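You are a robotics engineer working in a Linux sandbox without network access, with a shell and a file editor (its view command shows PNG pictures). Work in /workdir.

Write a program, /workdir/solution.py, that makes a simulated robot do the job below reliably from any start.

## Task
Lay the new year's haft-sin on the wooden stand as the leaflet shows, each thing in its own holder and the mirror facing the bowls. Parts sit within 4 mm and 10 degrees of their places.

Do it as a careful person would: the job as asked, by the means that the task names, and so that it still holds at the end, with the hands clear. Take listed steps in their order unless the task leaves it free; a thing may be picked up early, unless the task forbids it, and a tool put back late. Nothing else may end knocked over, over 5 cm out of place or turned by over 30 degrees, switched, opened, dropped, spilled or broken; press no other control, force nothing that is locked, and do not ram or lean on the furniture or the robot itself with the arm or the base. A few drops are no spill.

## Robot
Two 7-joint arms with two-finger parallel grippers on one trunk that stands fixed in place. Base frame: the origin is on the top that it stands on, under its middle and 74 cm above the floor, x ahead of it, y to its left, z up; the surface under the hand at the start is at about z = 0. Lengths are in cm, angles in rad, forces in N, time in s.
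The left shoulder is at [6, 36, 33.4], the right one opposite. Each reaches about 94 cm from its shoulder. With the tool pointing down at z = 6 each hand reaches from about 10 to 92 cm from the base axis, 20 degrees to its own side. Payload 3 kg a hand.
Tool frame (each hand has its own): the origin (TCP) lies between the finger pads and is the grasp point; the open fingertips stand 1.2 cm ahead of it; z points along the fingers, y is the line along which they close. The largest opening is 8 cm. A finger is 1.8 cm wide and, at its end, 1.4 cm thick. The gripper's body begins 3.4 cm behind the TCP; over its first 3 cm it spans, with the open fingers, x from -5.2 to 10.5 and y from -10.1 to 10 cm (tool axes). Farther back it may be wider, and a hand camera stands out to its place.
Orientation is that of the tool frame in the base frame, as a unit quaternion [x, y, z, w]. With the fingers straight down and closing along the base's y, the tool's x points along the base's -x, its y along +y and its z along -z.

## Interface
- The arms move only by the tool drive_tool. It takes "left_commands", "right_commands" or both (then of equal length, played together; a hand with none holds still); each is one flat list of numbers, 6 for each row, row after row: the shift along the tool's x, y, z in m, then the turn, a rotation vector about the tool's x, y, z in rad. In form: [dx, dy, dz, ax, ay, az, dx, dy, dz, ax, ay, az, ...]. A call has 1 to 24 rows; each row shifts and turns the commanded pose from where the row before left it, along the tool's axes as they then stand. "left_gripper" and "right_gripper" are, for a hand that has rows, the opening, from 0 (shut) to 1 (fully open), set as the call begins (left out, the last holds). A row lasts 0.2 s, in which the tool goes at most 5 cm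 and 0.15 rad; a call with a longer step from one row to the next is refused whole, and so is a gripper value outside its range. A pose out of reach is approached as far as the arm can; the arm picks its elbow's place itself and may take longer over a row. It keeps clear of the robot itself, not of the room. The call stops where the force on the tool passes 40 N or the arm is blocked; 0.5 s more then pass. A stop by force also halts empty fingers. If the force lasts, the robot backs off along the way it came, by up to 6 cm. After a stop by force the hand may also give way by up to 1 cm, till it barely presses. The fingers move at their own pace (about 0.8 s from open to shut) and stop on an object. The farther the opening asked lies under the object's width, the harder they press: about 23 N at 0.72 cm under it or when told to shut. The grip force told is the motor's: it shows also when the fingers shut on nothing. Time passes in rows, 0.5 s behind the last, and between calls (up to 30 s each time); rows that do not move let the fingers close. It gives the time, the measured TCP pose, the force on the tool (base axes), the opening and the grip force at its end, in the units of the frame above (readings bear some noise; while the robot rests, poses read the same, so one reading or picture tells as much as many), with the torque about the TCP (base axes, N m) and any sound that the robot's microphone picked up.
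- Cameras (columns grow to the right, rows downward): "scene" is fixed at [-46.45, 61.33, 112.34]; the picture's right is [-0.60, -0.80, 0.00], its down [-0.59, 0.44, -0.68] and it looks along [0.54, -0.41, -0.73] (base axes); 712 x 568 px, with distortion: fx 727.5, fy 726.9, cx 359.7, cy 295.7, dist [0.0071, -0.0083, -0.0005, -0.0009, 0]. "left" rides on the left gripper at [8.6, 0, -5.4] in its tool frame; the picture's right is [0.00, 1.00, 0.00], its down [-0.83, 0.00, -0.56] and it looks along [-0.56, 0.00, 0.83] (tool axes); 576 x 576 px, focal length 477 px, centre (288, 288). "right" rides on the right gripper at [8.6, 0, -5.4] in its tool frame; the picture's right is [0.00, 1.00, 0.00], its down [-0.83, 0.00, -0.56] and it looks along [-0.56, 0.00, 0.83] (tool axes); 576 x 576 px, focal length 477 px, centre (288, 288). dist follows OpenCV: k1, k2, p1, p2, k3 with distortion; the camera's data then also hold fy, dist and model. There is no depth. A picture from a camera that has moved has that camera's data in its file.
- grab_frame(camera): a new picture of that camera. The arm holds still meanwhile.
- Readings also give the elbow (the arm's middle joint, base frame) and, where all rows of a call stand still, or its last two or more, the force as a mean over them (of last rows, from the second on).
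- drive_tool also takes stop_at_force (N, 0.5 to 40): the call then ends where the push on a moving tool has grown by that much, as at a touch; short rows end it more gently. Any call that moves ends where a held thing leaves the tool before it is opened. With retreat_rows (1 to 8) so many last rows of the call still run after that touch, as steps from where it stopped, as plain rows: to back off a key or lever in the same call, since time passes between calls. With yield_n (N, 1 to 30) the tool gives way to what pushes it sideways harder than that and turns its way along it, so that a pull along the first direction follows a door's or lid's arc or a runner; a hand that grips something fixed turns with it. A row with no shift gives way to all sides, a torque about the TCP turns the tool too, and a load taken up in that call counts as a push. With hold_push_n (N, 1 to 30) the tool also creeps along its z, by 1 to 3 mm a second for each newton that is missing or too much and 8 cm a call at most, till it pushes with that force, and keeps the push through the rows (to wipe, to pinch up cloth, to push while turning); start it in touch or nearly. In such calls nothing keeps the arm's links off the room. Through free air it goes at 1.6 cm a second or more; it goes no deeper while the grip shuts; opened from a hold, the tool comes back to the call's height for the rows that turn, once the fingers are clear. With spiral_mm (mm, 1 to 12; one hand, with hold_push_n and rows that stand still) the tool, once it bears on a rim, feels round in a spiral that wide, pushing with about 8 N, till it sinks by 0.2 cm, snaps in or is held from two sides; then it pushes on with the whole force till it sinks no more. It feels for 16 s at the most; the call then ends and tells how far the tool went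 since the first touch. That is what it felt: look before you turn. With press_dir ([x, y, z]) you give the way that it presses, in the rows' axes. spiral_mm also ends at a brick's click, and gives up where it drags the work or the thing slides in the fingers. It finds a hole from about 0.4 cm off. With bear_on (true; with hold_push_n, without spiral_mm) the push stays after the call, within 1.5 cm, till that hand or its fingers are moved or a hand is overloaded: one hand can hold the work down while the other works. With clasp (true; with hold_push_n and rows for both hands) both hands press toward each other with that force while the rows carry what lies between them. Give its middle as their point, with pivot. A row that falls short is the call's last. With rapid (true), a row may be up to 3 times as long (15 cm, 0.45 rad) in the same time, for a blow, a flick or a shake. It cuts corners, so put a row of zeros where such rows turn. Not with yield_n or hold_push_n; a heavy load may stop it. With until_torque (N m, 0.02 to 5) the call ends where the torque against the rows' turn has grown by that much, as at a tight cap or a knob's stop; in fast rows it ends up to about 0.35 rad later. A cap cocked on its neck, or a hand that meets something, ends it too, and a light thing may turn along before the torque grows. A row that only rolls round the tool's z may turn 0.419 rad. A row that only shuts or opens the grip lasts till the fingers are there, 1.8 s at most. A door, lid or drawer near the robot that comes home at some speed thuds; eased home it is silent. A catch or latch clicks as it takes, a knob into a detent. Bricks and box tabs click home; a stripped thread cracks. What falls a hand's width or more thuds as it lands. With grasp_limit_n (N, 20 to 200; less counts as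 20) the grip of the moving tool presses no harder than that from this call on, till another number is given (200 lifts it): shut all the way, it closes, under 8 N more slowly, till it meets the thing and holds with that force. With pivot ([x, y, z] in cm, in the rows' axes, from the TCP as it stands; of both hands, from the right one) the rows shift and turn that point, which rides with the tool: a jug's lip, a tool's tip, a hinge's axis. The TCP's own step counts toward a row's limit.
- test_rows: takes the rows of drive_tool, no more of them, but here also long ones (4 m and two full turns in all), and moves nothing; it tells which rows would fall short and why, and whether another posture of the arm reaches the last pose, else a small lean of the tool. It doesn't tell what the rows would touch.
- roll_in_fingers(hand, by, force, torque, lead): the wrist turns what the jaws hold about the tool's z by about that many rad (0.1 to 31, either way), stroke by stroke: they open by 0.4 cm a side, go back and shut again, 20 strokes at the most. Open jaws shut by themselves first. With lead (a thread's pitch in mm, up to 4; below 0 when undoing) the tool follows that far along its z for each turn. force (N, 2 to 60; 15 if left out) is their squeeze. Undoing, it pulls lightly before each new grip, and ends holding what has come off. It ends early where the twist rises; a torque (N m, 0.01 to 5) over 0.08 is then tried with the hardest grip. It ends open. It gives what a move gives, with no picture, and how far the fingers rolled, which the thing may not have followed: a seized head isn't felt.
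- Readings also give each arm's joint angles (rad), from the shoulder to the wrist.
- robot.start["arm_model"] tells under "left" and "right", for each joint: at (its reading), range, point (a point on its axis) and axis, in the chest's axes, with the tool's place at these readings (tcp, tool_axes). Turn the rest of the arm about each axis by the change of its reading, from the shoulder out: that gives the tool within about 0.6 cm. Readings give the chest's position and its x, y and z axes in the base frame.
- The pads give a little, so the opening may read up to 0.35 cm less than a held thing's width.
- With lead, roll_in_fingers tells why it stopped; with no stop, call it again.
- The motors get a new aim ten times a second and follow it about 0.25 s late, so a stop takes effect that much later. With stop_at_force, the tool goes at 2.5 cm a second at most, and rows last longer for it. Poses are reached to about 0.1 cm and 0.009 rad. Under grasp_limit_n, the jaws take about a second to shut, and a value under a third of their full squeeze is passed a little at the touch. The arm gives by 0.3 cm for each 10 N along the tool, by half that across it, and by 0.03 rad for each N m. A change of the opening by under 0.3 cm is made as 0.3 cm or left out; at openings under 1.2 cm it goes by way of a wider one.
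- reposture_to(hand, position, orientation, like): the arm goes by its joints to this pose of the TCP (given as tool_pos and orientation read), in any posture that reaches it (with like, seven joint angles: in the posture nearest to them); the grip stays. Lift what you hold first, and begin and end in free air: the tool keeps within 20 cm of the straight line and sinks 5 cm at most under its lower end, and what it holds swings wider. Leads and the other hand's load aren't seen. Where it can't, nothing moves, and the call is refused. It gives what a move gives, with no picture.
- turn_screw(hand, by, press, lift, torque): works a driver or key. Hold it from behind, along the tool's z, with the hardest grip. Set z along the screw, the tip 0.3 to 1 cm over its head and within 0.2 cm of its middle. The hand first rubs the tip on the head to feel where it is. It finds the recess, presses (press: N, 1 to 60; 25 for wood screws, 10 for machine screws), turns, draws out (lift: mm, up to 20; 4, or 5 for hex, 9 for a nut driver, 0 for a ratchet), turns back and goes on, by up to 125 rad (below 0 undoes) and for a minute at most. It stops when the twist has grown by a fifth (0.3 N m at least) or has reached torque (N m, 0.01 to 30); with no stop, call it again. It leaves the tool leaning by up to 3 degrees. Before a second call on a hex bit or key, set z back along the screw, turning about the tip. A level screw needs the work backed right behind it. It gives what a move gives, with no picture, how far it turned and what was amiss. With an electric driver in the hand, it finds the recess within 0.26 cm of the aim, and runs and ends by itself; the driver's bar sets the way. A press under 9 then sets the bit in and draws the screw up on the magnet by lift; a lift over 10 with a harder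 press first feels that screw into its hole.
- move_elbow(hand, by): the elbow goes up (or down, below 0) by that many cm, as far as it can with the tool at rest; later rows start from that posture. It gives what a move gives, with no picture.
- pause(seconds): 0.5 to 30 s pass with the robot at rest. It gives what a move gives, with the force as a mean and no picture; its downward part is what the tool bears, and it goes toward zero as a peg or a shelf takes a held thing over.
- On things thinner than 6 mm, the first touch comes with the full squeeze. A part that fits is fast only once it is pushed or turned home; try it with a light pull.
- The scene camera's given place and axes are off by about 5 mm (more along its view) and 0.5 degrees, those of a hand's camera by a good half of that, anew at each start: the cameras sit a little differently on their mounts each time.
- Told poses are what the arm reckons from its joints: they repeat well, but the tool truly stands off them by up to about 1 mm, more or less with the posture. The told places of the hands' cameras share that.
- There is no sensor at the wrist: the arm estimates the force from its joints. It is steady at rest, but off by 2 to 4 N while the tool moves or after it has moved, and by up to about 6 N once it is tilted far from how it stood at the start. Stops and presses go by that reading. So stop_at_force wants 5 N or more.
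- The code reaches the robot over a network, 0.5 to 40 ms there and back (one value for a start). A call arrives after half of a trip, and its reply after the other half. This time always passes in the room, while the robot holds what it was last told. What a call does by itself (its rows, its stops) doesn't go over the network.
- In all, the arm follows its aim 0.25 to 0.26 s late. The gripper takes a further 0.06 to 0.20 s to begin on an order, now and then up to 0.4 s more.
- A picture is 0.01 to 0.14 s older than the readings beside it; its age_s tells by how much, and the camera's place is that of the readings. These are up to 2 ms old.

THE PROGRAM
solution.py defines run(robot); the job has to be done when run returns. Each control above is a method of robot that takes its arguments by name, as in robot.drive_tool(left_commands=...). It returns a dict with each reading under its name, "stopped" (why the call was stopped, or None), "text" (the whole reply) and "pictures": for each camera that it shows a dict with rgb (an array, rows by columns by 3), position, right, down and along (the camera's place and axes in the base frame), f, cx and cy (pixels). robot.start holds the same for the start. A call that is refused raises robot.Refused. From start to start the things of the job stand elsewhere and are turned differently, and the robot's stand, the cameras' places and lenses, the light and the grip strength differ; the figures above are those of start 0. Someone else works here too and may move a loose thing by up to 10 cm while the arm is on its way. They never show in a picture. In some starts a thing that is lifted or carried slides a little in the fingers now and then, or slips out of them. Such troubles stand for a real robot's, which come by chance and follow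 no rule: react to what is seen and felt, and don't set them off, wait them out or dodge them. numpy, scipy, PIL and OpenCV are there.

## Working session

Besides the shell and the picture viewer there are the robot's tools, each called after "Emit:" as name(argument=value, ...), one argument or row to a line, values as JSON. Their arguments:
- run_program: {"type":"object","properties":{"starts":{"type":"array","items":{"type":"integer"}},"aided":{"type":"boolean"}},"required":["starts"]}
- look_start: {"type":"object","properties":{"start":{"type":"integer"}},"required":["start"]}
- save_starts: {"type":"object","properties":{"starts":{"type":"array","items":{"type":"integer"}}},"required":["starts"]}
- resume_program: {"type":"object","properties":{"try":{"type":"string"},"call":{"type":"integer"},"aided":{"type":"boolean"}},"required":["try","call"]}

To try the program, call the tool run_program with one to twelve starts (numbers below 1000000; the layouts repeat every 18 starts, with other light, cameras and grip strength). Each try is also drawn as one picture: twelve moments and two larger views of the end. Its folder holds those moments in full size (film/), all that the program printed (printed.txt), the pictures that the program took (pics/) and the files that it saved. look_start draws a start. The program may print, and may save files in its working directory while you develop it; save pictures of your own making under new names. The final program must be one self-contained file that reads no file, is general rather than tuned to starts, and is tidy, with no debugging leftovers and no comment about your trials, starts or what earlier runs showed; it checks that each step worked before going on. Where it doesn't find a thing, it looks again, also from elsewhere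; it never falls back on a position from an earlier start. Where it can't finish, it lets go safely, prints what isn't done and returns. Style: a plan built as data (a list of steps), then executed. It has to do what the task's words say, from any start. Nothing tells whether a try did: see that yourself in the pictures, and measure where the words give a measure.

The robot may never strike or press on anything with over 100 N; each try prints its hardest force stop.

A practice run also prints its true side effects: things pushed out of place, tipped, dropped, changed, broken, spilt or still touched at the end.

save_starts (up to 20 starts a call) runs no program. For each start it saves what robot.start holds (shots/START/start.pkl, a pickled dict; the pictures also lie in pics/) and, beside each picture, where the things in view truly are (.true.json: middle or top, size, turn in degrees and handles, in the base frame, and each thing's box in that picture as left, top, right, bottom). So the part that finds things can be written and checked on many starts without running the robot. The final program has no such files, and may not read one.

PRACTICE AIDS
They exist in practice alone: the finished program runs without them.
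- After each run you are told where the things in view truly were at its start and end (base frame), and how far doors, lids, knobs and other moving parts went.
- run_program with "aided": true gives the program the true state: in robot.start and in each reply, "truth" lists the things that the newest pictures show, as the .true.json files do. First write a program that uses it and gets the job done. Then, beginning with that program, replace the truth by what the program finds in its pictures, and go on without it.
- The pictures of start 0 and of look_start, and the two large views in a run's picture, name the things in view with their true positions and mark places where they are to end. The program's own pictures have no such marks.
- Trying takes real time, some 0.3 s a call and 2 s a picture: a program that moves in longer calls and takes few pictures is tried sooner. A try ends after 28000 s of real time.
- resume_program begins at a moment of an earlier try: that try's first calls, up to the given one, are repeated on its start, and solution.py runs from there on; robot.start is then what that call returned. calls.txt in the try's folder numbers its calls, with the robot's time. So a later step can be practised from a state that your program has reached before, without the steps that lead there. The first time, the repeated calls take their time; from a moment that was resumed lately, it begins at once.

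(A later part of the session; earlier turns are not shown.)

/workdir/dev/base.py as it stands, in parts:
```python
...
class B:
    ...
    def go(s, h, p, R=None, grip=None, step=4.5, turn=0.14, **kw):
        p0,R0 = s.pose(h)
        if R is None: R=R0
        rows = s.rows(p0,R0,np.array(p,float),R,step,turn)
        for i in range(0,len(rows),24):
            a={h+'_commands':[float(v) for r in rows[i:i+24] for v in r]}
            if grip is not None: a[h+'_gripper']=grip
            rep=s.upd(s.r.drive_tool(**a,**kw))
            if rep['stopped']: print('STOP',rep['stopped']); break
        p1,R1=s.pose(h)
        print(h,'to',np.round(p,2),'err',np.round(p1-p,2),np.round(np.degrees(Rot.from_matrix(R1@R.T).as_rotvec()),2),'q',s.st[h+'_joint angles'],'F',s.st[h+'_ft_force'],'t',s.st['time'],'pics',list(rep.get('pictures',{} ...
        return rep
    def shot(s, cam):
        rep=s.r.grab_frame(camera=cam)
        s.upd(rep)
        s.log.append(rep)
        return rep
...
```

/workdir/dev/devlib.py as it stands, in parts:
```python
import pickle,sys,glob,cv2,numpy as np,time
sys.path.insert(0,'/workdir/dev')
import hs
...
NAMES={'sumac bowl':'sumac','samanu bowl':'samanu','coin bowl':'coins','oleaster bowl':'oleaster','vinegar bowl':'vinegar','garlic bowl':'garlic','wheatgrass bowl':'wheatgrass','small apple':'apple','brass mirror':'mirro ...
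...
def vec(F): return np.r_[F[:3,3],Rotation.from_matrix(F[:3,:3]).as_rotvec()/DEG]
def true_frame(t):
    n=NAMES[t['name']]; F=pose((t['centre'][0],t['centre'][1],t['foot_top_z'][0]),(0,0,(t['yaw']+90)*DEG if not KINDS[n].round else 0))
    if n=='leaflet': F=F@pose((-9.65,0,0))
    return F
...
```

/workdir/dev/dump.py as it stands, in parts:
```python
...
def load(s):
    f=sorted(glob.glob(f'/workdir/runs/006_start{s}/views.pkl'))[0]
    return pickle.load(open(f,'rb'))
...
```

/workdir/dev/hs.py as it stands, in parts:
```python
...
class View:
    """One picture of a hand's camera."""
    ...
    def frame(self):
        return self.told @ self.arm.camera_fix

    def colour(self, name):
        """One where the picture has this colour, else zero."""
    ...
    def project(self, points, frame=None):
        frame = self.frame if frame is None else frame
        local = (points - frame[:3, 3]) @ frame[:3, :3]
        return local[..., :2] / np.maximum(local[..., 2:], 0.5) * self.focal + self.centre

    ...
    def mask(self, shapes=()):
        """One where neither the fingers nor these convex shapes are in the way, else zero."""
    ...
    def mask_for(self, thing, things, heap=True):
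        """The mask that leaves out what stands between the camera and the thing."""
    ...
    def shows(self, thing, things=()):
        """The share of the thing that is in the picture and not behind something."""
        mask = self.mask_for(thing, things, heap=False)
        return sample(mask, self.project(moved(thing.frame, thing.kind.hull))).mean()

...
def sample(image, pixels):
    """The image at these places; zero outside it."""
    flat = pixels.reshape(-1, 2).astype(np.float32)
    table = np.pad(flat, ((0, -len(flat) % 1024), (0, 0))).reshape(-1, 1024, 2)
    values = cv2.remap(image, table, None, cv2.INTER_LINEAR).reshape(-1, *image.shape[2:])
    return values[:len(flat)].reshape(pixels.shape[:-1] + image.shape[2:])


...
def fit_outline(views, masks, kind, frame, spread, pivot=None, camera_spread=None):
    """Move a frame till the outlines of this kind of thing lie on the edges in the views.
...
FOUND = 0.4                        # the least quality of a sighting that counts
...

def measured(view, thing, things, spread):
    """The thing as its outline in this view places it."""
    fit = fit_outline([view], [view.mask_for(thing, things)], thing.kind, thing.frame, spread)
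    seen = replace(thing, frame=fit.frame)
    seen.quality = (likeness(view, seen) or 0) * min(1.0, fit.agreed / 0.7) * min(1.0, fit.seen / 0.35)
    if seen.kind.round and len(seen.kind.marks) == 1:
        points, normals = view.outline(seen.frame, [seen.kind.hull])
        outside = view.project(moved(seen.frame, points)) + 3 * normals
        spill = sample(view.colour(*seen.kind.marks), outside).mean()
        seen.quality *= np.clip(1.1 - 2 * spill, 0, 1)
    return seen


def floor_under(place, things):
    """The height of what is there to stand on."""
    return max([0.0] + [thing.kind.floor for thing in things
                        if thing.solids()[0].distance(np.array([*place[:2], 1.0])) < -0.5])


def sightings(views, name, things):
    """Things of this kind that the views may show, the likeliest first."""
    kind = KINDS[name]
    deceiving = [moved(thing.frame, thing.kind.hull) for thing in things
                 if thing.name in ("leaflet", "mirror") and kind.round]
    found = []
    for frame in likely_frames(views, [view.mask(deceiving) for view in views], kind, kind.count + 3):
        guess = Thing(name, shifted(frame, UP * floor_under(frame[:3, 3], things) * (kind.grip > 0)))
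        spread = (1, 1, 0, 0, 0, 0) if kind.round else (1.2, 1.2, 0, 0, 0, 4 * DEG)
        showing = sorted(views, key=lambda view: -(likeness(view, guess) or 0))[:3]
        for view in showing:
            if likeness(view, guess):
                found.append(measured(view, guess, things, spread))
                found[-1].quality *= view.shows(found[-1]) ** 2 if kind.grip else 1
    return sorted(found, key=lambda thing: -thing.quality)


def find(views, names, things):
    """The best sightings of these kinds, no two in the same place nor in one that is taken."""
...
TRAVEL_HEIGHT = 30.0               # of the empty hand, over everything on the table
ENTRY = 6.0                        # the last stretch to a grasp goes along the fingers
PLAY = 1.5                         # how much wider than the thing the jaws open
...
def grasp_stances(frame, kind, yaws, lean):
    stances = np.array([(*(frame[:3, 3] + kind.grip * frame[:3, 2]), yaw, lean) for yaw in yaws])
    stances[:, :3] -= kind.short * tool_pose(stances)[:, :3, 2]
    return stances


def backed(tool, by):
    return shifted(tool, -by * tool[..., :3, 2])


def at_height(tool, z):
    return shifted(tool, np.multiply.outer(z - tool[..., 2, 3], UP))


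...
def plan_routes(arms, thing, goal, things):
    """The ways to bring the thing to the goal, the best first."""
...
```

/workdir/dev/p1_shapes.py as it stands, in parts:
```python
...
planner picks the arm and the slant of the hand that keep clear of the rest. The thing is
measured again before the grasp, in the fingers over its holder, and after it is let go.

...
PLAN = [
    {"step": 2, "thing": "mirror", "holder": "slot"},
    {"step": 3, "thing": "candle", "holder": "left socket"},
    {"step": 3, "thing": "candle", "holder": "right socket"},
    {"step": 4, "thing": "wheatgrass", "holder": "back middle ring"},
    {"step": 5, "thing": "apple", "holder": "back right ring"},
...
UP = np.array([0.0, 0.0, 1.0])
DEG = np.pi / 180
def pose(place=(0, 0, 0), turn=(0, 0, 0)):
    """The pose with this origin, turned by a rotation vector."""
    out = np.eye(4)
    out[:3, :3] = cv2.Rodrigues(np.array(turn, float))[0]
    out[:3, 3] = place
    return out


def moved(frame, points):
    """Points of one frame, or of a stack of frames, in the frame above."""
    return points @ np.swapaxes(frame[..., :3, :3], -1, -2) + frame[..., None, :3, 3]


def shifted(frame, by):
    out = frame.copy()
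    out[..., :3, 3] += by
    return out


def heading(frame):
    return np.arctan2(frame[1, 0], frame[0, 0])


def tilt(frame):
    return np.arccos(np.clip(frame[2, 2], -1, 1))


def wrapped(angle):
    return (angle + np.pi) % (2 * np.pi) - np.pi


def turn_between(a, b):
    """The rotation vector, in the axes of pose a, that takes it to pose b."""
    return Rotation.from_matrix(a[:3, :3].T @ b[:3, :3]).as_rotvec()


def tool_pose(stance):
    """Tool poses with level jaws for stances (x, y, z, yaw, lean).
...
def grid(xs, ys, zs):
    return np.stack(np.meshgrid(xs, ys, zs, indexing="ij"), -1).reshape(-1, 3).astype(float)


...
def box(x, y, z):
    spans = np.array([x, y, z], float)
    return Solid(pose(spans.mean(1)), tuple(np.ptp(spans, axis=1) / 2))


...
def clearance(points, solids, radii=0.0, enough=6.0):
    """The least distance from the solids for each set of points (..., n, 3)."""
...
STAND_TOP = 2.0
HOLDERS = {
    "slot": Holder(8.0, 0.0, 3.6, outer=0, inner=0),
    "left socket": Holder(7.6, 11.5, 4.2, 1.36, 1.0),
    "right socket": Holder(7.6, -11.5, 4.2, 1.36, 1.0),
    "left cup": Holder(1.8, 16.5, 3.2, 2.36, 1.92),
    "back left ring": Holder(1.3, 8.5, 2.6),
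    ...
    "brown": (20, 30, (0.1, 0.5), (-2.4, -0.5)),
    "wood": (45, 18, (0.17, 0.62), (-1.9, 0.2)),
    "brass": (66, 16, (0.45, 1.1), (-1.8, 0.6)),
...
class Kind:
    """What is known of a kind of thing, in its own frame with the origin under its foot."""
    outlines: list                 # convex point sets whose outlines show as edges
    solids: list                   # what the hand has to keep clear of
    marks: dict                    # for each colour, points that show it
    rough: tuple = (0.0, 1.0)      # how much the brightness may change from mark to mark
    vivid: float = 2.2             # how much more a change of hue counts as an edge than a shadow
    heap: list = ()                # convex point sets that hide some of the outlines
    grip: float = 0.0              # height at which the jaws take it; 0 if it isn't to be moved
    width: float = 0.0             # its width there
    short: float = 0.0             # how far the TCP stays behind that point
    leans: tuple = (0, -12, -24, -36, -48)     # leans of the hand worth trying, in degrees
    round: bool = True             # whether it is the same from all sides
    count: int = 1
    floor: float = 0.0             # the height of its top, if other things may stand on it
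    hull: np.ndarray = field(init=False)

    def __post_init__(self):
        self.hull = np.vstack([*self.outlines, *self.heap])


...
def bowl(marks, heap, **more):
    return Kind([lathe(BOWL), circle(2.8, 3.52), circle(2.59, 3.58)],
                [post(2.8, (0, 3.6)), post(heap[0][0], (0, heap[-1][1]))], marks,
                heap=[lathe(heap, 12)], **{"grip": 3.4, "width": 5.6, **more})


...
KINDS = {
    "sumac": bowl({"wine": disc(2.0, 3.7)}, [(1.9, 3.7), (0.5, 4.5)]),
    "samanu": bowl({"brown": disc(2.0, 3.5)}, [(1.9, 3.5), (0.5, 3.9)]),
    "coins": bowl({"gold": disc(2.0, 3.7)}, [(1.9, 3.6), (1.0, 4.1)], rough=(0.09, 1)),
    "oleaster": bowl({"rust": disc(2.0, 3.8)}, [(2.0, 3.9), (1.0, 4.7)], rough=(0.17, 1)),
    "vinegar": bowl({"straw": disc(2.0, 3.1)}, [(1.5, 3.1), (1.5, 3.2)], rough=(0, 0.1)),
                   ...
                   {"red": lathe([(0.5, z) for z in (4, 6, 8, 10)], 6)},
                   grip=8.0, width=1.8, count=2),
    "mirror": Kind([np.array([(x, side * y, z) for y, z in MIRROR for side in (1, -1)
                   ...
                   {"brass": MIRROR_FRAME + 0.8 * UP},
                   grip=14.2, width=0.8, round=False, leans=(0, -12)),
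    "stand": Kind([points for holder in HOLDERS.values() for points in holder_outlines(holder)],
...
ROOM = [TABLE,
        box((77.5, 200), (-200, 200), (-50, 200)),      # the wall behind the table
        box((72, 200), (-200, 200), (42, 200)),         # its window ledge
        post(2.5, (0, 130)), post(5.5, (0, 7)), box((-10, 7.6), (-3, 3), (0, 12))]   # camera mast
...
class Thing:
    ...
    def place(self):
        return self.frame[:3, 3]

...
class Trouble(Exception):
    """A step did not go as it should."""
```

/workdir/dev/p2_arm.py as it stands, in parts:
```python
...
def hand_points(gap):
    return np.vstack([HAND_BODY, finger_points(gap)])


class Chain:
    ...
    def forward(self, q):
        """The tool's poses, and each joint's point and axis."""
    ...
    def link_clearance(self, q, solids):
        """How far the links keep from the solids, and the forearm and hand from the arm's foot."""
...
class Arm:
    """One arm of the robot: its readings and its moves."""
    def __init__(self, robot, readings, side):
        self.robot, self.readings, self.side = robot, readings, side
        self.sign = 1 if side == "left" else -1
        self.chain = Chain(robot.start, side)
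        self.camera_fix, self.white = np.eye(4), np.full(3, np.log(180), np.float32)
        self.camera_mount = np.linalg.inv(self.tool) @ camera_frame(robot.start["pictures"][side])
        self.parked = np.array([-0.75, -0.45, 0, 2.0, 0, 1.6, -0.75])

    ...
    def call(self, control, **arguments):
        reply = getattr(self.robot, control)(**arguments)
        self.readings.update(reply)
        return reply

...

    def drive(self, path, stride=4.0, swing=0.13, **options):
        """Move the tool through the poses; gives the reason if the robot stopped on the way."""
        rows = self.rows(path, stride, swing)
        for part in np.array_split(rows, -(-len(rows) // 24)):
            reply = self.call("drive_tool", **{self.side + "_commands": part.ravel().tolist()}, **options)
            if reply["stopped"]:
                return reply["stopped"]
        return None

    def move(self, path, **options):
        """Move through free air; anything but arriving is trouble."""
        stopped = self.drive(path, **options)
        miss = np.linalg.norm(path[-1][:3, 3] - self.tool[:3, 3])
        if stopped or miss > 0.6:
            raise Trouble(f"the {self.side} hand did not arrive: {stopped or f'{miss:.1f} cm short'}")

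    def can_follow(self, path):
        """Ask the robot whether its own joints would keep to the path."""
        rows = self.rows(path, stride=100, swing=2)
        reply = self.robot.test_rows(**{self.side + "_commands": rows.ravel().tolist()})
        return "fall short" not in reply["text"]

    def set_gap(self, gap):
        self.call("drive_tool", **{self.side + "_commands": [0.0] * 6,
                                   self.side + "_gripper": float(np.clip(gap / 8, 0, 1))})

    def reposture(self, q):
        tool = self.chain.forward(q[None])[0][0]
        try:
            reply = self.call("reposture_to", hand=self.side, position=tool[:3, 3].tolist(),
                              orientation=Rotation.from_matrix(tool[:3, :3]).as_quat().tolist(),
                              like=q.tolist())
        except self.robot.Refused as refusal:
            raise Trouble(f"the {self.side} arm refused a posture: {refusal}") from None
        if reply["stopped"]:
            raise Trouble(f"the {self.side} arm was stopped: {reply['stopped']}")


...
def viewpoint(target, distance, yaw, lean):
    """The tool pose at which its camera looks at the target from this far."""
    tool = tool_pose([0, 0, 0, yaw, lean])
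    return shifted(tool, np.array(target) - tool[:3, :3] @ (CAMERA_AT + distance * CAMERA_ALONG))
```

```bash
cd /workdir/dev; python3 - <<'EOF'
s=open('p1_shapes.py').read()
s=s.replace('''    "wood": (45''','''    "plum": (0, 22, (0.1, 0.35), (-2.0, -0.5)),
    "wood": (45''')
open('p1_shapes.py','w').write(s)
s=open('p4_find.py').read()
s=s.replace('''def measured(view, thing, things, spread):
    """The thing as its outline in this view places it."""
    fit = fit_outline([view], [view.mask_for(thing, things)], thing.kind, thing.frame, spread)''','''def measured(view, thing, things, spread, pivot=None):
    """The thing as its outline in this view places it."""
    others = [other for other in things if other is not thing]
    fit = fit_outline([view], [view.mask_for(thing, others)], thing.kind, thing.frame, spread, pivot)''')
s=s.replace('''def floor_under(''','''def turned_away(views, mirror):
    """Whether the views show the mirror's dark back on the side where its glass should be."""
    points = moved(mirror.frame, grid([0], np.linspace(-3, 3, 5), [5, 7, 9, 11]))
    votes = 0.0
    for view in views:
        toward = view.frame[:3, 3] - points.mean(0)
        back = sample(view.colour("plum") * view.mask(), view.project(points)).mean()
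        votes -= (back > 0.7) * (toward @ mirror.frame[:3, 0]) / np.linalg.norm(toward)
    return votes > 0.25


def floor_under(''')
open('p4_find.py','w').write(s)
EOF
cat > p6_job.py <<'EOF'
# ------------------------------------------------------------------------------ doing the job

# Views of the table, for the left hand and mirrored for the right: target, distance, yaw, lean.
SURVEY = [((50, 16, 0), 58, 0, -15), ((18, 18, 0), 55, 0, -45), ((18, 56, 0), 55, 40, -35),
          ((50, 52, 0), 58, 10, -15)]
STAND_VIEWS = [(70, -22), (0, -5), (-90, -15), (-160, -28)]
SEARCH = [((x, y, 0), 45, yaw, lean) for x in (10, 35, 58) for y in (6, 28, 52, 70)
          for yaw, lean in ((-60, -15), (60, -55))]
FIXTURES = ("stand", "leaflet", "rack", "egg rest")
MOVABLE = [name for name, kind in KINDS.items() if kind.grip]
HOVER = 2.5                        # of a foot over its holder, where both are measured
TOUCH = 6.0                        # N
SEAT_TRIES = [(0, 0), (0, 0), (1, 0), (-1, 0), (0, 1), (0, -1), (2, 0), (-2, 0), (0, 2), (0, -2)]
ATTEMPTS = 5


class Job:
    def __init__(self, robot):
        self.robot, self.things = robot, []
        readings = dict(robot.start)
        self.arms = [Arm(robot, readings, side) for side in ("left", "right")]

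    # -------------------------------------------------------------------------- the empty hand

    def named(self, name):
        return next((thing for thing in self.things if thing.name == name), None)

    def obstacles(self, arm):
        idle = self.arms[arm is self.arms[0]]
        unknown = [] if self.named("leaflet") else [box((45, 80), (-90, 90), (0, 27))]
        return (ROOM + unknown + idle.chain.solids(idle.joints)
                + [solid for thing in self.things for solid in thing.solids()])

    def room_along(self, arm, postures):
        """How much room the whole arm has in each of these postures."""
        solids = self.obstacles(arm)
        hand = clearance(moved(arm.chain.forward(postures)[0], hand_points(8.0)[::2]), solids)
        return np.minimum(hand, arm.chain.link_clearance(postures, solids))

    def rise(self, arm, height=TRAVEL_HEIGHT):
        if arm.tool[2, 3] < height - 1:
            arm.move([at_height(arm.tool, height)])

    def travel(self, arm, q):
        """Take the empty hand to a posture, over everything on the table."""
        self.rise(arm)
        start = arm.joints
        if np.abs(start - q).max() < 0.03:
            return
        high = [np.r_[one[0], arm.parked[1:6], one[6]] for one in (start, (start + q) / 2, q)]
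        ways = [np.vstack([np.linspace(a, b, int(np.abs(a - b).max() / 0.08) + 2)[1:]
                           for a, b in zip(stops, stops[1:])])
                for stops in ([start, q], [start, high[1], q], [start, high[0], high[2], q])]
        ends = min(self.room_along(arm, np.array([start, q])).min(), 4.0)
        rooms = [min(self.room_along(arm, way).min(), ends - 0.5) for way in ways]
        if max(rooms) < min(1.0, ends - 0.5):
            raise Trouble(f"the {arm.side} arm has no free way")
        arm.swing(ways[np.argmax(rooms)])

    def park(self, arm):
        self.travel(arm, arm.parked)

    def take_over(self, arm):
        self.park(self.arms[arm is self.arms[0]])

    # -------------------------------------------------------------------------- looking

    def picture(self, arm):
        arm.call("pause", seconds=0.5)
        return View(arm, self.robot.grab_frame(camera=arm.side)["pictures"][arm.side])

    def look_at(self, arm, target, distance, yaw, lean):
        """A list with the view from there, or an empty one if the arm can't get there."""
        self.take_over(arm)
        postures = arm.chain.postures(viewpoint(target, distance, yaw * arm.sign * DEG, lean * DEG)[None])[1]
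        for q in postures[self.room_along(arm, postures) > 2] if len(postures) else ():
            try:
                self.travel(arm, q)
            except Trouble:
                continue
            return [self.picture(arm)]
        return []

    def sweep(self, arm, outlooks):
        return [view for target, *rest in outlooks
                for view in self.look_at(arm, np.array(target) * (1, arm.sign, 1), *rest)]

    def calibrate(self, arm):
        """Look at the stand from all round, and set the hand's camera right by its holders."""
        stand = self.named("stand")
        views = [view for yaw, lean in STAND_VIEWS
                 for view in self.look_at(arm, stand.place + STAND_TOP * UP, 42, yaw, lean)]
        fit = fit_outline(views, [view.mask() for view in views], stand.kind, stand.frame,
                          (1, 1, 0, 0, 0, 2 * DEG), camera_spread=(0.3, 0.3, 0.5, 0.01, 0.01, 0.01))
        if len(views) < 2 or fit.agreed < 0.6:
            raise Trouble("the stand's holders could not be made out")
        stand.frame = fit.frame
        return views

    def missing(self, names):
        return [name for name in names
                if sum(thing.name == name for thing in self.things) < KINDS[name].count]

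    def add_found(self, views):
        for names in [*[[name] for name in FIXTURES], ["mirror"], MOVABLE]:
            self.things += find(views, self.missing(names), self.things)

    def survey(self):
        """Find the stand and everything round it."""
        for arm in self.arms:
            self.rise(arm, 40)
        for arm in sorted(self.arms, key=lambda arm: -arm.sign * arm.tool[1, 3]):
            self.park(arm)
        views = [view for arm in self.arms for view in self.sweep(arm, SURVEY)]
        self.things = find(views, ["stand"], [])
        for arm in self.arms[::-1]:
            if not self.things:
                views += self.sweep(arm, SEARCH[8:12])
                self.things = find(views, ["stand"], [])
        if not self.things:
            raise Trouble("the stand was not found")
        for arm in self.arms[::-1]:
            views += self.calibrate(arm)
        self.add_found(views)
        mirror = self.named("mirror")
        if mirror:
            mirror.frame = mirror.frame @ pose(turn=np.pi * UP * (mirror.frame[0, 0] < 0))
            mirror.frame = mirror.frame @ pose(turn=np.pi * UP * turned_away(views, mirror))

    def search(self, name, near=None):
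        """Look over the table from many sides till a thing of this kind shows."""
        outlooks = [(arm, outlook) for arm in self.arms for outlook in SEARCH]
        if near is not None:
            outlooks.sort(key=lambda one: np.linalg.norm(np.array(one[1][0]) * (1, one[0].sign, 1) - near))
        for arm, outlook in outlooks:
            self.add_found(self.sweep(arm, [outlook]))
            if not self.missing([name]):
                return
        raise Trouble(f"the {name} was not found")

    def refresh(self, view):
        """Bring the loose things up to date with a view; gives those that it should show but doesn't."""
        unsure = [thing for thing in self.things if thing.kind.grip and not thing.holder]
        gone = []
        for thing in unsure[:]:
            if view.shows(thing, self.things) > 0.7:
                seen = measured(view, thing, self.things, standing_spread(thing, 0.5))
                if seen.quality > FOUND:
                    thing.frame = seen.frame
                    unsure.remove(thing)
                else:
                    gone.append(thing)
        sure = [thing for thing in self.things if thing not in unsure]
        for seen in find([view], {thing.name for thing in unsure} | set(self.missing(MOVABLE)), sure):
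            thing = min((thing for thing in unsure if thing.name == seen.name), default=None,
                        key=lambda thing: np.linalg.norm(thing.place - seen.place))
            if thing is None:
                self.things.append(seen)
            elif thing in gone or np.linalg.norm(thing.place - seen.place) < 13:
                thing.frame = seen.frame @ pose(turn=np.pi * UP * (seen.frame[:3, 0] @ thing.frame[:3, 0] < 0))
                gone = [other for other in gone if other is not thing]
        return gone

    # -------------------------------------------------------------------------- moving a thing

    def goal(self, holder):
        return self.named("stand").frame @ pose((HOLDERS[holder].x, HOLDERS[holder].y, STAND_TOP))

    def line_up(self, thing, goal):
        """Bring a hand over the thing in a posture from which it can reach the goal."""
        tried = 0
        for _ in range(4):
            planned = {other: other.place.copy() for other in self.things}
            for route in plan_routes(self.arms, thing, goal, self.things)[tried:tried + 4]:
                self.take_over(route.arm)
                self.travel(route.arm, route.joints)
                if route.arm.can_follow(route.path):
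                    break
            else:
                return None
            if thing in self.refresh(self.picture(route.arm)):
                self.things.remove(thing)
                self.search(thing.name, thing.place)
                raise Trouble(f"the {thing.name} was not where it had been seen")
            if all(other in planned and np.linalg.norm(other.place - planned[other]) < 1
                   for other in self.things):
                return route
        raise Trouble(f"the things round the {thing.name} keep moving")

    def pick(self, route, thing):
        """Grasp the thing; gives its frame in the tool's."""
        arm, kind = route.arm, thing.kind
        yaw, lean = route.carry[0, 3:]

        def grasp():
            turn = 0 if kind.round else wrapped(2 * (heading(thing.frame) + np.pi / 2 - yaw)) / 2
            return tool_pose(grasp_stances(thing.frame, kind, [yaw + turn], lean)[0])

        entry = backed(grasp(), ENTRY)
        arm.move([at_height(entry, TRAVEL_HEIGHT), entry], gap=kind.width + PLAY)
        seen = measured(self.picture(arm), thing, self.things, standing_spread(thing, 0.4))
        if seen.quality < FOUND:
            raise Trouble(f"the {thing.name} is not under the hand")
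        thing.frame = seen.frame
        arm.move([backed(grasp(), ENTRY - 1)])
        if arm.drive([grasp()], stop_at_force=10):
            raise Trouble(f"the fingers met something at the {thing.name}")
        arm.set_gap(0)
        held = np.linalg.inv(arm.tool) @ thing.frame
        held = shifted(held, (0, -(held[:3, 3] + kind.grip * held[:3, 2])[1], 0))
        self.check_grip(arm, thing)
        return held

    def check_grip(self, arm, thing):
        if not 0.6 * thing.kind.width < arm.gap < thing.kind.width + 0.4:
            raise Trouble(f"the fingers do not hold the {thing.name}")

    def carry(self, route, thing, held):
        arm = route.arm
        way = tool_pose(route.carry)
        arm.move([at_height(arm.tool, way[0, 2, 3])], stride=1.5)
        self.check_grip(arm, thing)
        arm.move(way, stride=3.0, swing=0.1)
        self.check_grip(arm, thing)

    def sight_in_hand(self, arm, thing, held, holder):
        """Measure the held thing and the holder in one picture; gives both frames."""
        view = self.picture(arm)
        thing.frame = view.tool @ held
        pivot = pose(view.tool[:3, 3], heading(view.tool @ pose(turn=np.pi / 2 * UP)) * UP)
        pivot = pivot @ pose(turn=np.pi / 2 * UP)
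        seen = measured(view, thing, [], thing.kind.slide, pivot)
        thing.frame = seen.frame
        stand, goal = self.named("stand"), self.goal(holder)
        here = measured(view, stand, self.things, (0.15, 0.15, 0.08, 0, 0, 0.2 * DEG), goal)
        return np.linalg.inv(view.tool) @ thing.frame, here.frame @ np.linalg.inv(stand.frame) @ goal

    def seat(self, route, thing, held, holder):
        """Lower the thing into its holder, and feel that it stands on the bottom."""
        arm, top = route.arm, HOLDERS[holder].top - STAND_TOP
        planned = tool_pose(route.carry[-1])
        goal = self.goal(holder)
        for aside in SEAT_TRIES:
            arm.move([tool_for(planned, held, shifted(goal, (top + HOVER) * UP), thing.kind)], stride=2.0)
            held, goal = self.sight_in_hand(arm, thing, held, holder)
            aim = goal @ pose((*np.multiply(aside, thing.kind.leeway), 0))
            seated = tool_for(planned, held, aim, thing.kind)
            for _ in range(2):
                arm.move([shifted(seated, (top + 0.6) * UP)], stride=0.8)
            touched = arm.drive([shifted(seated, -0.5 * UP)], stride=0.15, stop_at_force=TOUCH)
            self.check_grip(arm, thing)
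            thing.frame = arm.tool @ held
            if touched and thing.place[2] < goal[2, 3] + min(top / 2, 0.6):
                return
            arm.move([shifted(arm.tool, 1.0 * UP)])
        raise Trouble(f"the {thing.name} does not go into the {holder}")

    def let_go(self, arm, thing):
        arm.set_gap(thing.kind.width + PLAY)
        arm.move([backed(arm.tool, ENTRY)], stride=1.0)

    def sits(self, view, thing, holder):
        stand, goal = self.named("stand"), self.goal(holder)
        seen = measured(view, thing, self.things, (0.3, 0.3, 0.15, *thing.kind.slide[4:5] * 2, 0))
        thing.frame = seen.frame
        return (seen.quality > FOUND and np.linalg.norm(seen.place - goal[:3, 3]) < 0.4
                and tilt(seen.frame) < 7 * DEG)

    def transfer(self, thing, holder):
        route = self.line_up(thing, self.goal(holder))
        if route is None:
            raise Trouble(f"no arm can bring the {thing.name} to the {holder}")
        held = self.pick(route, thing)
        self.carry(route, thing, held)
        self.seat(route, thing, held, holder)
        self.let_go(route.arm, thing)
        thing.holder = holder
        self.sits(self.picture(route.arm), thing, holder)

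    def lay(self, name, holder):
        if not any(thing.name == name and not thing.holder for thing in self.things):
            self.search(name)
        thing = min((thing for thing in self.things if thing.name == name and not thing.holder),
                    key=lambda thing: np.linalg.norm(thing.place - self.goal(holder)[:3, 3]))
        self.transfer(thing, holder)


def standing_spread(thing, across):
    """How a thing that stands may differ from where it was last seen."""
    if thing.name == "mirror":
        return across, across, 0, 0, 4 * DEG, 3 * DEG
    return across, across, 0, 0, 0, 0


def tool_for(planned, held, goal, kind):
    """The tool pose, turned like the planned one, that sets what it holds upright at the goal."""
    if kind.round:
        axis = (planned @ held)[:3, 2]
        tool = pose(turn=np.cross(axis, UP) / np.sinc(np.arccos(min(axis[2], 1)) / np.pi)) @ planned
        return shifted(tool, goal[:3, 3] - (tool @ held)[:3, 3])
    return goal @ np.linalg.inv(held)


def run(robot):
    job = Job(robot)
    job.survey()
    for step in PLAN:
        job.lay(step["thing"], step["holder"])
    for arm in job.arms:
        job.park(arm)
EOF
python3 - <<'EOF'
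s=open('p2_arm.py').read()
s=s.replace('''    def drive(self, path, stride=4.0, swing=0.13, **options):
        """Move the tool through the poses; gives the reason if the robot stopped on the way."""
        rows = self.rows(path, stride, swing)
''','''    def drive(self, path, stride=4.0, swing=0.13, gap=None, **options):
        """Move the tool through the poses; gives the reason if the robot stopped on the way."""
        rows = self.rows(path, stride, swing)
        if gap is not None:
            options[self.side + "_gripper"] = min(gap / 8, 1.0)
''')
s=s.replace('''    def reposture(self, q):''','''    def swing(self, postures):
        """Go by the joints through the postures, in legs that are nearly straight."""
        postures = np.vstack([self.joints, postures])
        places = self.chain.forward(postures)[0][:, :3, 3]

        def straight(first, last):
            return all(np.abs(values[first:last + 1] - np.linspace(values[first], values[last], last - first + 1)
                              ).max() < most for values, most in ((places, 9.0), (postures, 0.1)))

        first = 0
        while first < len(postures) - 1:
            first = max(last for last in range(first + 1, len(postures)) if straight(first, last))
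            self.reposture(postures[first])

    def reposture(self, q):''')
open('p2_arm.py','w').write(s)
s=open('p1_shapes.py').read()
s=s.replace('''    leans: tuple =''','''    slide: tuple = (0.3, 0.05, 0.2, 0, 0, 0)     # how far it may come to sit off in the jaws
    leeway: float = 0.15           # how far it may be off and still go into its holder
    leans: tuple =''')
s=s.replace('''**{"grip": 3.4, "width": 5.6, **more})''','''**{"grip": 3.4, "width": 5.6, "slide": (0.3, 0.1, 0.2, 0.02, 0.06, 0), **more})''')
s=s.replace("grip=8.0, width=1.8, count=2)","grip=8.0, width=1.8, slide=(0.1, 0.05, 0.15, 0.02, 0.05, 0), leeway=0.1, count=2)")
s=s.replace("grip=14.2, width=0.8, round=False,","grip=14.2, width=0.8, slide=(0.2, 0.05, 0.15, 0.015, 0.02, 0.02), leeway=0.06,\n                   round=False,")
open('p1_shapes.py','w').write(s)
EOF
./build.sh
cat > trace.py <<'EOF'
# dev-only tracing of hs.Job
import sys,pickle,traceback,time,numpy as np,cv2
sys.path.insert(0,'/workdir/dev')
import hs
from hs import *
from devlib import NAMES,draw,vec
LOG=open('trace.txt','w'); VIEWS=[]; STATE={'truth':[]}
def say(*a): print(*a,file=LOG,flush=True)
class Spy:
    def __init__(s,r): s._r=r; s.start=r.start; s.Refused=r.Refused
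    def __getattr__(s,n):
        f=getattr(s._r,n)
        def g(**k):
            r=f(**k)
            if n=='grab_frame': STATE['truth']=r.get('truth') or []; STATE['pic']=r['pictures'][k['camera']]
            if n=='test_rows' and 'fall short' in r['text']: say('   test_rows:',r['text'][:300].replace('\n',' '))
            if r.get('time'): STATE['t']=r['time']
            if r.get('stopped'): say('   stopped',n,r['stopped'][:150])
            return r
        return g
def true_err(th):
    c=th.frame[:3,3]+th.frame[:3,2]*{'mirror':8.3,'candle':5.5}.get(th.name,0)
    tr=[t for t in STATE['truth'] if NAMES.get(t['name'])==th.name]
    if not tr: return ''
    t=min(tr,key=lambda t:np.linalg.norm(np.array(t['centre'])-c))
    return 'err %s truetilt %s'%(np.r_[c[:2]-t['centre'][:2],th.place[2]-t['foot_top_z'][0]],t['tilt'])
def wrap(cls,name,before=None,after=None):
    f=getattr(cls,name)
    def g(*a,**k):
        if before: before(*a,**k)
        r=f(*a,**k)
        if after: after(r,*a,**k)
        return r
    setattr(cls,name,g)
def keep(v,job,arm):
    v.n=len(VIEWS); VIEWS.append(dict(side=arm.side,pic=STATE['pic'],gap=arm.gap,mount=arm.camera_mount,fix=arm.camera_fix.copy(),truth=STATE['truth'],fits=[],things=[(t.name,t.frame.copy(),t.holder) for t in job.things],tool=arm.tool))
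wrap(Job,'picture',after=keep)
def meas(r,view,thing,things,spread,pivot=None):
    caller=sys._getframe(2).f_code.co_name
    if caller not in('sightings','refresh'):
        VIEWS[view.n]['fits'].append((caller,r.name,thing.frame.copy(),r.frame.copy()))
        d=vec(np.linalg.inv(thing.frame if pivot is None else pivot)@r.frame@np.linalg.inv(thing.frame)@(thing.frame if pivot is None else pivot))
        say(f'   v{view.n} {caller} {r.name} q{r.quality:.2f} change {d} tilt {tilt(r.frame)/DEG:.1f}',true_err(r) if r.name!='stand' else '')
wrap(hs,'measured',after=meas)
wrap(Job,'survey',after=lambda r,job:say('survey t',STATE['t'],[(t.name,round(t.quality,2)) for t in job.things if t.quality<.7],'missing',job.missing(KINDS),vec(job.named('stand').frame),*[vec(a.camera_fix) for a in job.arms]))
wrap(Job,'lay',before=lambda job,n,h:say('LAY',n,h,'t',STATE['t']))
wrap(Job,'search',before=lambda job,*a:say('  SEARCH',a))
wrap(Job,'line_up',after=lambda r,job,th,g:say('  route',r and (r.arm.side,r.carry[0],r.carry[-1],round(r.cost,1))))
wrap(Job,'pick',after=lambda r,job,route,th:say('  held',vec(r)[:3],'gap',route.arm.gap))
def drove(r,arm,path,**k):
    if k.get('stop_at_force') or k.get('stride',4)<1: say('   drive',k,'miss',arm.tool[:3,3]-path[-1][:3,3],turn_between(path[-1],arm.tool)/DEG,'F',arm.readings[arm.side+'_ft_force'],'gap',arm.gap)
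wrap(Arm,'drive',after=drove)
oi=Trouble.__init__
def ti(s,*a): say('  TROUBLE',*a); oi(s,*a)
Trouble.__init__=ti
def run(robot):
    t0=time.process_time()
    try: hs.run(Spy(robot))
    except Exception: say(traceback.format_exc()); print(traceback.format_exc()[-600:])
    say('END t',STATE.get('t'),'cpu',time.process_time()-t0); pickle.dump(VIEWS,open('views.pkl','wb'))
EOF
mv trace.py tracer.py
cat > ../solution.py <<'EOF'
import sys; sys.path.insert(0,'/workdir/dev')
from tracer import run
EOF
```

```text
(no output)
```

Emit:
run_program(
  starts=[4],
  aided=true,
)

```text
start 4: the program ran to its end; ended at 229 s after 188 calls; force stops 0; side effects: hs mirror is still touched; picture: runs/007_start4/film.png
truly, at the start (base frame, cm): sumac bowl middle [29.5, -18.7, 2.3], turned -83.0 degrees; samanu bowl middle [26.2, 43.5, 2.0], turned 97.0 degrees; coin bowl middle [8.7, -18.2, 2.0], turned 58.0 degrees; oleaster bowl middle [12.8, 13.2, 2.4], turned -57.0 degrees; vinegar bowl middle [42.3, -36.9, 1.8], turned 118.0 degrees; garlic bowl middle [30.6, -31.2, 2.9], turned -15.0 degrees; wheatgrass bowl middle [58.2, 27.9, 4.4], turned 138.0 degrees; small apple middle [41.0, 62.2, 2.6], turned -171.0 degrees; brass mirror middle [43.5, 43.4, 9.1], turned -84.0 degrees; red taper candle middle [39.8, 49.6, 6.3], turned -84.0 degrees; blue wooden egg middle [54.1, 2.1, 2.7], turned -15.0 degrees; red taper candle middle [41.1, 36.7, 6.3], turned -84.0 degrees; yellow wooden egg middle [17.4, -11.5, 2.7], turned -145.0 degrees; candle holder middle [41.7, 43.3, 1.4], turned -84.0 degrees; wooden stand middle [33.2, 10.0, 2.1], turned -90.0 degrees; egg rest middle [43.0, -21.5, 1.0], turned -90.0 degrees
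truly, at the end (base frame, cm): sumac bowl middle [29.5, -18.7, 2.3], turned -83.0 degrees; samanu bowl middle [26.2, 43.5, 2.0], turned 97.0 degrees; coin bowl middle [8.7, -18.2, 2.0], turned 58.0 degrees; oleaster bowl middle [12.8, 13.2, 2.4], turned -57.0 degrees; vinegar bowl middle [42.3, -36.9, 1.8], turned 118.0 degrees; garlic bowl middle [30.6, -31.2, 2.9], turned -15.0 degrees; wheatgrass bowl middle [58.2, 27.9, 4.4], turned 138.0 degrees; small apple middle [41.0, 62.2, 2.6], turned -171.0 degrees; brass mirror middle [41.1, 10.0, 10.1], turned -91.0 degrees; red taper candle middle [40.8, -1.5, 7.3], turned -142.0 degrees; red taper candle middle [40.8, 21.5, 7.3], turned -108.0 degrees; yellow wooden egg middle [17.4, -11.5, 2.7], turned -145.0 degrees; candle holder middle [41.7, 42.9, 1.4], turned -84.0 degrees; wooden stand middle [33.2, 10.0, 2.1], turned -90.0 degrees
self.pick(route, thing)
  File "/workdir/dev/tracer.py", line 31, in g
    r=f(*a,**k)
  File "/workdir/dev/hs.py", line 1259, in pick
    arm.move([at_height(entry, TRAVEL_HEIGHT), entry], gap=kind.width + PLAY)
    ~~~~~~~~^^^^^^^^^^^^^^^^^^^^^^^^^^^^^^^^^^^^^^^^^^^^^^^^^^^^^^^^^^^^^^^^^
  File "/workdir/dev/hs.py", line 552, in move
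    raise Trouble(f"the {self.side} hand did not arrive: {stopped or f'{miss:.1f} cm short'}")
hs.Trouble: the left hand did not arrive: stopped in row 7 (left hand): the arm was blocked (forearm on something outside); the commanded pose is now the measured one
```

```bash
cd /workdir; cat runs/007_start4/trace.txt | cut -c1-220; wc -l dev/hs.py dev/p*_*.py
```

```text
survey t 73.4 [('mirror', np.float64(0.65)), ('coins', np.float64(0.56))] missing [] [33.36  9.97  0.    0.    0.    0.06] [-0.36 -0.5  -0.64 -0.2   0.1   0.1 ] [ 0.19 -0.01  0.08 -0.15 -0.11 -0.08]
LAY mirror slot t 73.4
  route ('left', array([43.41, 43.84, 19.6 , -1.45,  0.  ]), array([41.36,  9.98, 19.6 , -1.57,  0.  ]), np.float64(4.1))
   v17 pick mirror q0.88 change [-0.03 -0.02 -0.    0.   -0.37  0.49] tilt 0.9 err [-0.05  0.22 -0.  ] truetilt 0
   drive {'stop_at_force': 10} miss [-0.01  0.01 -0.04] [0.16 0.01 0.09] F [-0.5, 0.5, 0.7] gap 2.31
  held [ 0.02  0.2  14.16] gap 0.8
   v18 sight_in_hand mirror q0.66 change [-0.05  0.07  0.04  0.46  0.36  1.76] tilt 0.7 err [0.13 0.02 0.03] truetilt 1
   v18 sight_in_hand stand q0.83 change [-0.11  0.11 -0.    0.    0.    0.01] tilt 0.0 
   drive {'stride': 0.8} miss [-0.03  0.05  0.04] [ 0.24  0.2  -0.  ] F [-2.2, 0.2, 0.3] gap 0.8
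   drive {'stride': 0.8} miss [ 0.05 -0.01 -0.05] [ 0.24  0.2  -0.  ] F [-2.3, 0.4, -0.3] gap 0.8
   stopped drive_tool stopped in row 8 (left hand): the force on the tool changed by as much as was asked; the commanded pose now lies on the row's line, as far along as th
   drive {'stride': 0.15, 'stop_at_force': 6.0} miss [ 0.07 -0.04  2.  ] [-0.01 -0.03 -0.  ] F [-1.3, 1.1, -1.7] gap 0.8
   v19 sight_in_hand mirror q1.00 change [-0.1   0.09  0.05 -0.51  0.23 -0.11] tilt 0.9 err [ 0.04 -0.13  0.13] truetilt 1
   v19 sight_in_hand stand q0.82 change [-0.14  0.1  -0.    0.    0.   -0.01] tilt 0.0 
   drive {'stride': 0.8} miss [ 0.04 -0.01 -0.  ] [-0.19  0.06  0.25] F [-0.1, 1.3, -1.3] gap 0.8
   drive {'stride': 0.8} miss [ 0.01 -0.02 -0.03] [-0.19  0.06  0.25] F [0.0, 1.5, -1.2] gap 0.8
   stopped drive_tool stopped in row 6 (left hand): the force on the tool changed by as much as was asked; the commanded pose now lies on the row's line, as far along as th
   drive {'stride': 0.15, 'stop_at_force': 6.0} miss [-0.06  0.07  2.23] [0.05 0.13 0.09] F [0.4, 0.9, -1.4] gap 0.8
   v20 sight_in_hand mirror q1.00 change [-0.    0.02 -0.01 -0.01 -0.24 -0.27] tilt 0.7 err [ 0.05 -0.1   0.2 ] truetilt 1
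   v20 sight_in_hand stand q0.87 change [-0.11  0.11 -0.01  0.    0.   -0.03] tilt 0.0 
   drive {'stride': 0.8} miss [-0.02  0.01  0.05] [-0.13 -0.44 -0.31] F [0.1, -0.1, -1.9] gap 0.8
   drive {'stride': 0.8} miss [-0.02  0.01 -0.04] [ 0.36 -0.12 -0.15] F [0.3, 0.4, -1.8] gap 0.8
   stopped drive_tool stopped in row 7 (left hand): the force on the tool changed by as much as was asked; the commanded pose now lies on the row's line, as far along as th
   drive {'stride': 0.15, 'stop_at_force': 6.0} miss [-0.   -0.07  2.14] [ 0.05  0.37 -0.31] F [-0.1, 0.0, -3.0] gap 0.8
   v21 sight_in_hand mirror q1.00 change [-0.02  0.02 -0.03  0.06  0.02 -0.26] tilt 1.1 err [ 0.04 -0.08  0.11] truetilt 1
   v21 sight_in_hand stand q0.87 change [-0.11  0.12 -0.    0.    0.   -0.02] tilt 0.0 
   drive {'stride': 0.8} miss [-0.   -0.02  0.06] [ 0.18  0.27 -0.04] F [-0.3, -0.4, -2.7] gap 0.8
   drive {'stride': 0.8} miss [-0.01 -0.03 -0.05] [-0.31  0.11 -0.03] F [-0.1, -0.7, -2.6] gap 0.8
   stopped drive_tool stopped in row 7 (left hand): the force on the tool changed by as much as was asked; the commanded pose now lies on the row's line, as far along as th
   drive {'stride': 0.15, 'stop_at_force': 6.0} miss [ 0.01 -0.01  2.1 ] [ 0.02 -0.05 -0.03] F [0.1, -0.4, -3.0] gap 0.8
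   v22 sight_in_hand mirror q1.00 change [-0.01  0.02 -0.08  0.03 -0.01 -0.31] tilt 0.7 err [-0.02 -0.1   0.03] truetilt 1
   v22 sight_in_hand stand q0.79 change [-0.13  0.11  0.01  0.    0.   -0.01] tilt 0.0 
   drive {'stride': 0.8} miss [-0.01 -0.09 -0.06] [ 0.05  0.12 -0.21] F [0.0, 0.7, -1.3] gap 0.8
   drive {'stride': 0.8} miss [-0.05  0.08 -0.01] [ 0.05  0.12 -0.21] F [0.4, 0.3, -1.7] gap 0.8
   stopped drive_tool stopped in row 7 (left hand): the force on the tool changed by as much as was asked; the commanded pose now lies on the row's line, as far along as th
   drive {'stride': 0.15, 'stop_at_force': 6.0} miss [0.   0.04 2.07] [-0.44 -0.2   0.28] F [-0.5, 0.7, -0.2] gap 0.8
   v23 sight_in_hand mirror q1.00 change [ 0.05  0.01 -0.05 -0.05  0.01 -0.09] tilt 1.0 err [-0.01 -0.04 -0.09] truetilt 1
   v23 sight_in_hand stand q0.83 change [-0.13  0.11 -0.01  0.    0.   -0.04] tilt 0.0 
   drive {'stride': 0.8} miss [ 0.06 -0.05 -0.03] [-0.32  0.12  0.02] F [-0.9, 0.8, -1.8] gap 0.8
   drive {'stride': 0.8} miss [-0.05  0.02  0.02] [ 0.16 -0.05  0.02] F [-1.1, 0.4, -1.8] gap 0.8
   stopped drive_tool stopped in row 19 (left hand): the force on the tool changed by as much as was asked; the commanded pose now lies on the row's line, as far along as t
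   drive {'stride': 0.15, 'stop_at_force': 6.0} miss [ 0.08 -0.02  0.26] [ 0.16 -0.05  0.02] F [-1.0, 0.5, -2.2] gap 0.8
   v24 sits mirror q0.78 change [-0.08  0.11  0.01  0.31 -0.46  0.  ] tilt 0.4 err [-0.07  0.07 -0.04] truetilt 0
LAY candle left socket t 139.5
  route ('left', array([41.15, 36.6 , 14.  , -0.35,  0.  ]), array([40.94, 21.48, 14.  , -0.77,  0.  ]), np.float64(3.9))
   v26 pick candle q0.89 change [-0.06 -0.15  0.    0.    0.    0.  ] tilt 0.0 err [-0.18 -0.15  0.  ] truetilt 0
   drive {'stop_at_force': 10} miss [-0.02  0.05  0.04] [-0.04 -0.23  0.04] F [-0.5, 0.2, 1.0] gap 3.29
  held [-0.01 -0.01  8.04] gap 1.75
   v27 sight_in_hand candle q0.47 change [-0.01  0.06 -0.01  1.13  0.98 -0.  ] tilt 1.6 err [-0.07 -0.   -0.03] truetilt 1
   v27 sight_in_hand stand q0.56 change [-0.25 -0.   -0.07  0.    0.    0.11] tilt 0.0 
   drive {'stride': 0.8} miss [ 0. -0.  0.] [-0.21 -0.2   0.1 ] F [-0.5, 0.7, 1.3] gap 1.75
   drive {'stride': 0.8} miss [-0.01 -0.    0.01] [-0.28 -0.05  0.11] F [-0.6, 0.7, 1.2] gap 1.75
   stopped drive_tool stopped in row 9 (left hand): the force on the tool changed by as much as was asked; the commanded pose now lies on the row's line, as far along as th
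   drive {'stride': 0.15, 'stop_at_force': 6.0} miss [-0.01 -0.05  2.48] [-0.11 -0.24  0.11] F [0.4, 0.0, 1.2] gap 1.75
   v28 sight_in_hand candle q0.44 change [-0.02  0.04 -0.05  0.72  0.15 -0.  ] tilt 1.3 err [-0.   -0.02 -0.01] truetilt 1
   v28 sight_in_hand stand q0.56 change [-0.24 -0.01 -0.08  0.    0.    0.11] tilt 0.0 
   drive {'stride': 0.8} miss [ 0.03 -0.01 -0.04] [-0.07 -0.24  0.1 ] F [0.5, 0.5, 1.1] gap 1.75
   drive {'stride': 0.8} miss [ 0.03 -0.01  0.05] [0.14 0.29 0.11] F [0.4, 1.0, 0.6] gap 1.75
   stopped drive_tool stopped in row 7 (left hand): the force on the tool changed by as much as was asked; the commanded pose now lies on the row's line, as far along as th
   drive {'stride': 0.15, 'stop_at_force': 6.0} miss [ 0.04 -0.1   2.58] [0.14 0.29 0.11] F [1.0, -0.9, 1.4] gap 1.75
   v29 sight_in_hand candle q0.63 change [-0.01  0.05 -0.02 -0.51  0.11  0.  ] tilt 1.1 err [-0.07 -0.11  0.  ] truetilt 2
   v29 sight_in_hand stand q0.53 change [-0.23 -0.02 -0.07  0.    0.    0.11] tilt 0.0 
   drive {'stride': 0.8} miss [-0.01 -0.03 -0.02] [-0.09 -0.05  0.26] F [0.2, 0.6, 0.6] gap 1.75
   drive {'stride': 0.8} miss [ 0.   -0.03  0.  ] [-0.09 -0.05  0.26] F [0.4, 0.9, 0.7] gap 1.75
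   stopped drive_tool stopped in row 8 (left hand): the force on the tool changed by as much as was asked; the commanded pose now lies on the row's line, as far along as th
   drive {'stride': 0.15, 'stop_at_force': 6.0} miss [0.08 0.01 2.69] [-0.04  0.06 -0.25] F [-1.2, 1.3, 0.1] gap 1.75
   v30 sight_in_hand candle q1.00 change [ 0.06  0.13  0.04 -1.44 -0.1   0.  ] tilt 1.7 err [-0.15 -0.05  0.01] truetilt 2
   v30 sight_in_hand stand q0.54 change [-0.24 -0.02 -0.05  0.    0.    0.12] tilt 0.0 
   drive {'stride': 0.8} miss [-0.02  0.06  0.01] [ 0.2   0.35 -0.15] F [-1.0, -0.5, 2.4] gap 1.75
   drive {'stride': 0.8} miss [ 0.05 -0.02  0.03] [ 0.09 -0.23 -0.15] F [-1.3, 0.3, 1.3] gap 1.75
   stopped drive_tool stopped in row 23 (left hand): the force on the tool changed by as much as was asked; the commanded pose now lies on the row's line, as far along as t
   drive {'stride': 0.15, 'stop_at_force': 6.0} miss [ 0.03 -0.06  0.33] [ 0.18 -0.01  0.37] F [-0.6, 0.0, 1.0] gap 1.75
   v31 sits candle q1.00 change [-0.08  0.18  0.01  1.03  0.64  0.  ] tilt 1.1 err [-0.16 -0.02 -0.01] truetilt 0
LAY candle right socket t 188.2
  route ('left', array([39.65, 49.6 , 17.26,  0.35,  0.  ]), array([40.97, -1.52, 17.26, -0.7 ,  0.  ]), np.float64(4.3))
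   v33 pick candle q0.93 change [ 0.09 -0.19  0.    0.    0.    0.  ] tilt 0.0 err [ 0.09 -0.18  0.  ] truetilt 0
   drive {'stop_at_force': 10} miss [-0.06 -0.1  -0.01] [-0.11 -0.02  0.19] F [-1.2, 1.1, 2.7] gap 3.25
  held [-0.04  0.07  7.98] gap 1.75
   v34 sight_in_hand candle q0.46 change [-0.01  0.04  0.02  2.09  0.39 -0.  ] tilt 2.2 err [ 0.05 -0.11  0.1 ] truetilt 0
   v34 sight_in_hand stand q0.00 change [-0.29 -0.06 -0.04  0.    0.    0.06] tilt 0.0 
   drive {'stride': 0.8} miss [ 0.05 -0.04  0.06] [ 0.21 -0.22  0.3 ] F [-0.8, 2.5, 0.2] gap 1.75
   drive {'stride': 0.8} miss [0.02 0.07 0.02] [-0.26 -0.16 -0.17] F [-0.7, 1.6, 0.4] gap 1.75
   stopped drive_tool stopped in row 23 (left hand): the force on the tool changed by as much as was asked; the commanded pose now lies on the row's line, as far along as t
   drive {'stride': 0.15, 'stop_at_force': 6.0} miss [-0.04 -0.06  0.41] [-0.07  0.02 -0.28] F [0.2, 0.4, 1.6] gap 1.75
   v35 sits candle q0.95 change [-0.03  0.08 -0.1   0.4  -0.   -0.  ] tilt 0.5 err [-0.14 -0.09 -0.04] truetilt 0
LAY wheatgrass back middle ring t 221.0
  route ('left', array([58.65, 27.39, 19.92, -1.75, -1.01]), array([34.03,  9.7 , 19.92, -2.44, -1.01]), np.float64(4.0))
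   stopped drive_tool stopped in row 7 (left hand): the arm was blocked (forearm on something outside); the commanded pose is now the measured one
  TROUBLE the left hand did not arrive: stopped in row 7 (left hand): the arm was blocked (forearm on something outside); the commanded pose is now the measured one
Traceback (most recent call last):
  File "/workdir/dev/tracer.py", line 58, in run
    try: hs.run(Spy(robot))
         ~~~~~~^^^^^^^^^^^^
  File "/workdir/dev/hs.py", line 1367, in run
    job.lay(step["thing"], step["holder"])
    ~~~~~~~^^^^^^^^^^^^^^^^^^^^^^^^^^^^^^^
  File "/workdir/dev/tracer.py", line 31, in g
    r=f(*a,**k)
  File "/workdir/dev/hs.py", line 1344, in lay
    self.transfer(thing, holder)
    ~~~~~~~~~~~~~^^^^^^^^^^^^^^^
  File "/workdir/dev/hs.py", line 1332, in transfer
    held = self.pick(route, thing)
  File "/workdir/dev/tracer.py", line 31, in g
    r=f(*a,**k)
  File "/workdir/dev/hs.py", line 1259, in pick
    arm.move([at_height(entry, TRAVEL_HEIGHT), entry], gap=kind.width + PLAY)
    ~~~~~~~~^^^^^^^^^^^^^^^^^^^^^^^^^^^^^^^^^^^^^^^^^^^^^^^^^^^^^^^^^^^^^^^^^
  File "/workdir/dev/hs.py", line 552, in move
    raise Trouble(f"the {self.side} hand did not arrive: {stopped or f'{miss:.1f} cm short'}")
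hs.Trouble: the left hand did not arrive: stopped in row 7 (left hand): the arm was blocked (forearm on something outside); the commanded pose is now the measured one

END t 229.3 cpu 15.065192531000001
  1369 dev/hs.py
   350 dev/p1_shapes.py
   251 dev/p2_arm.py
   200 dev/p3_sight.py
   109 dev/p4_find.py
   149 dev/p5_route.py
   310 dev/p6_job.py
  2738 total
```

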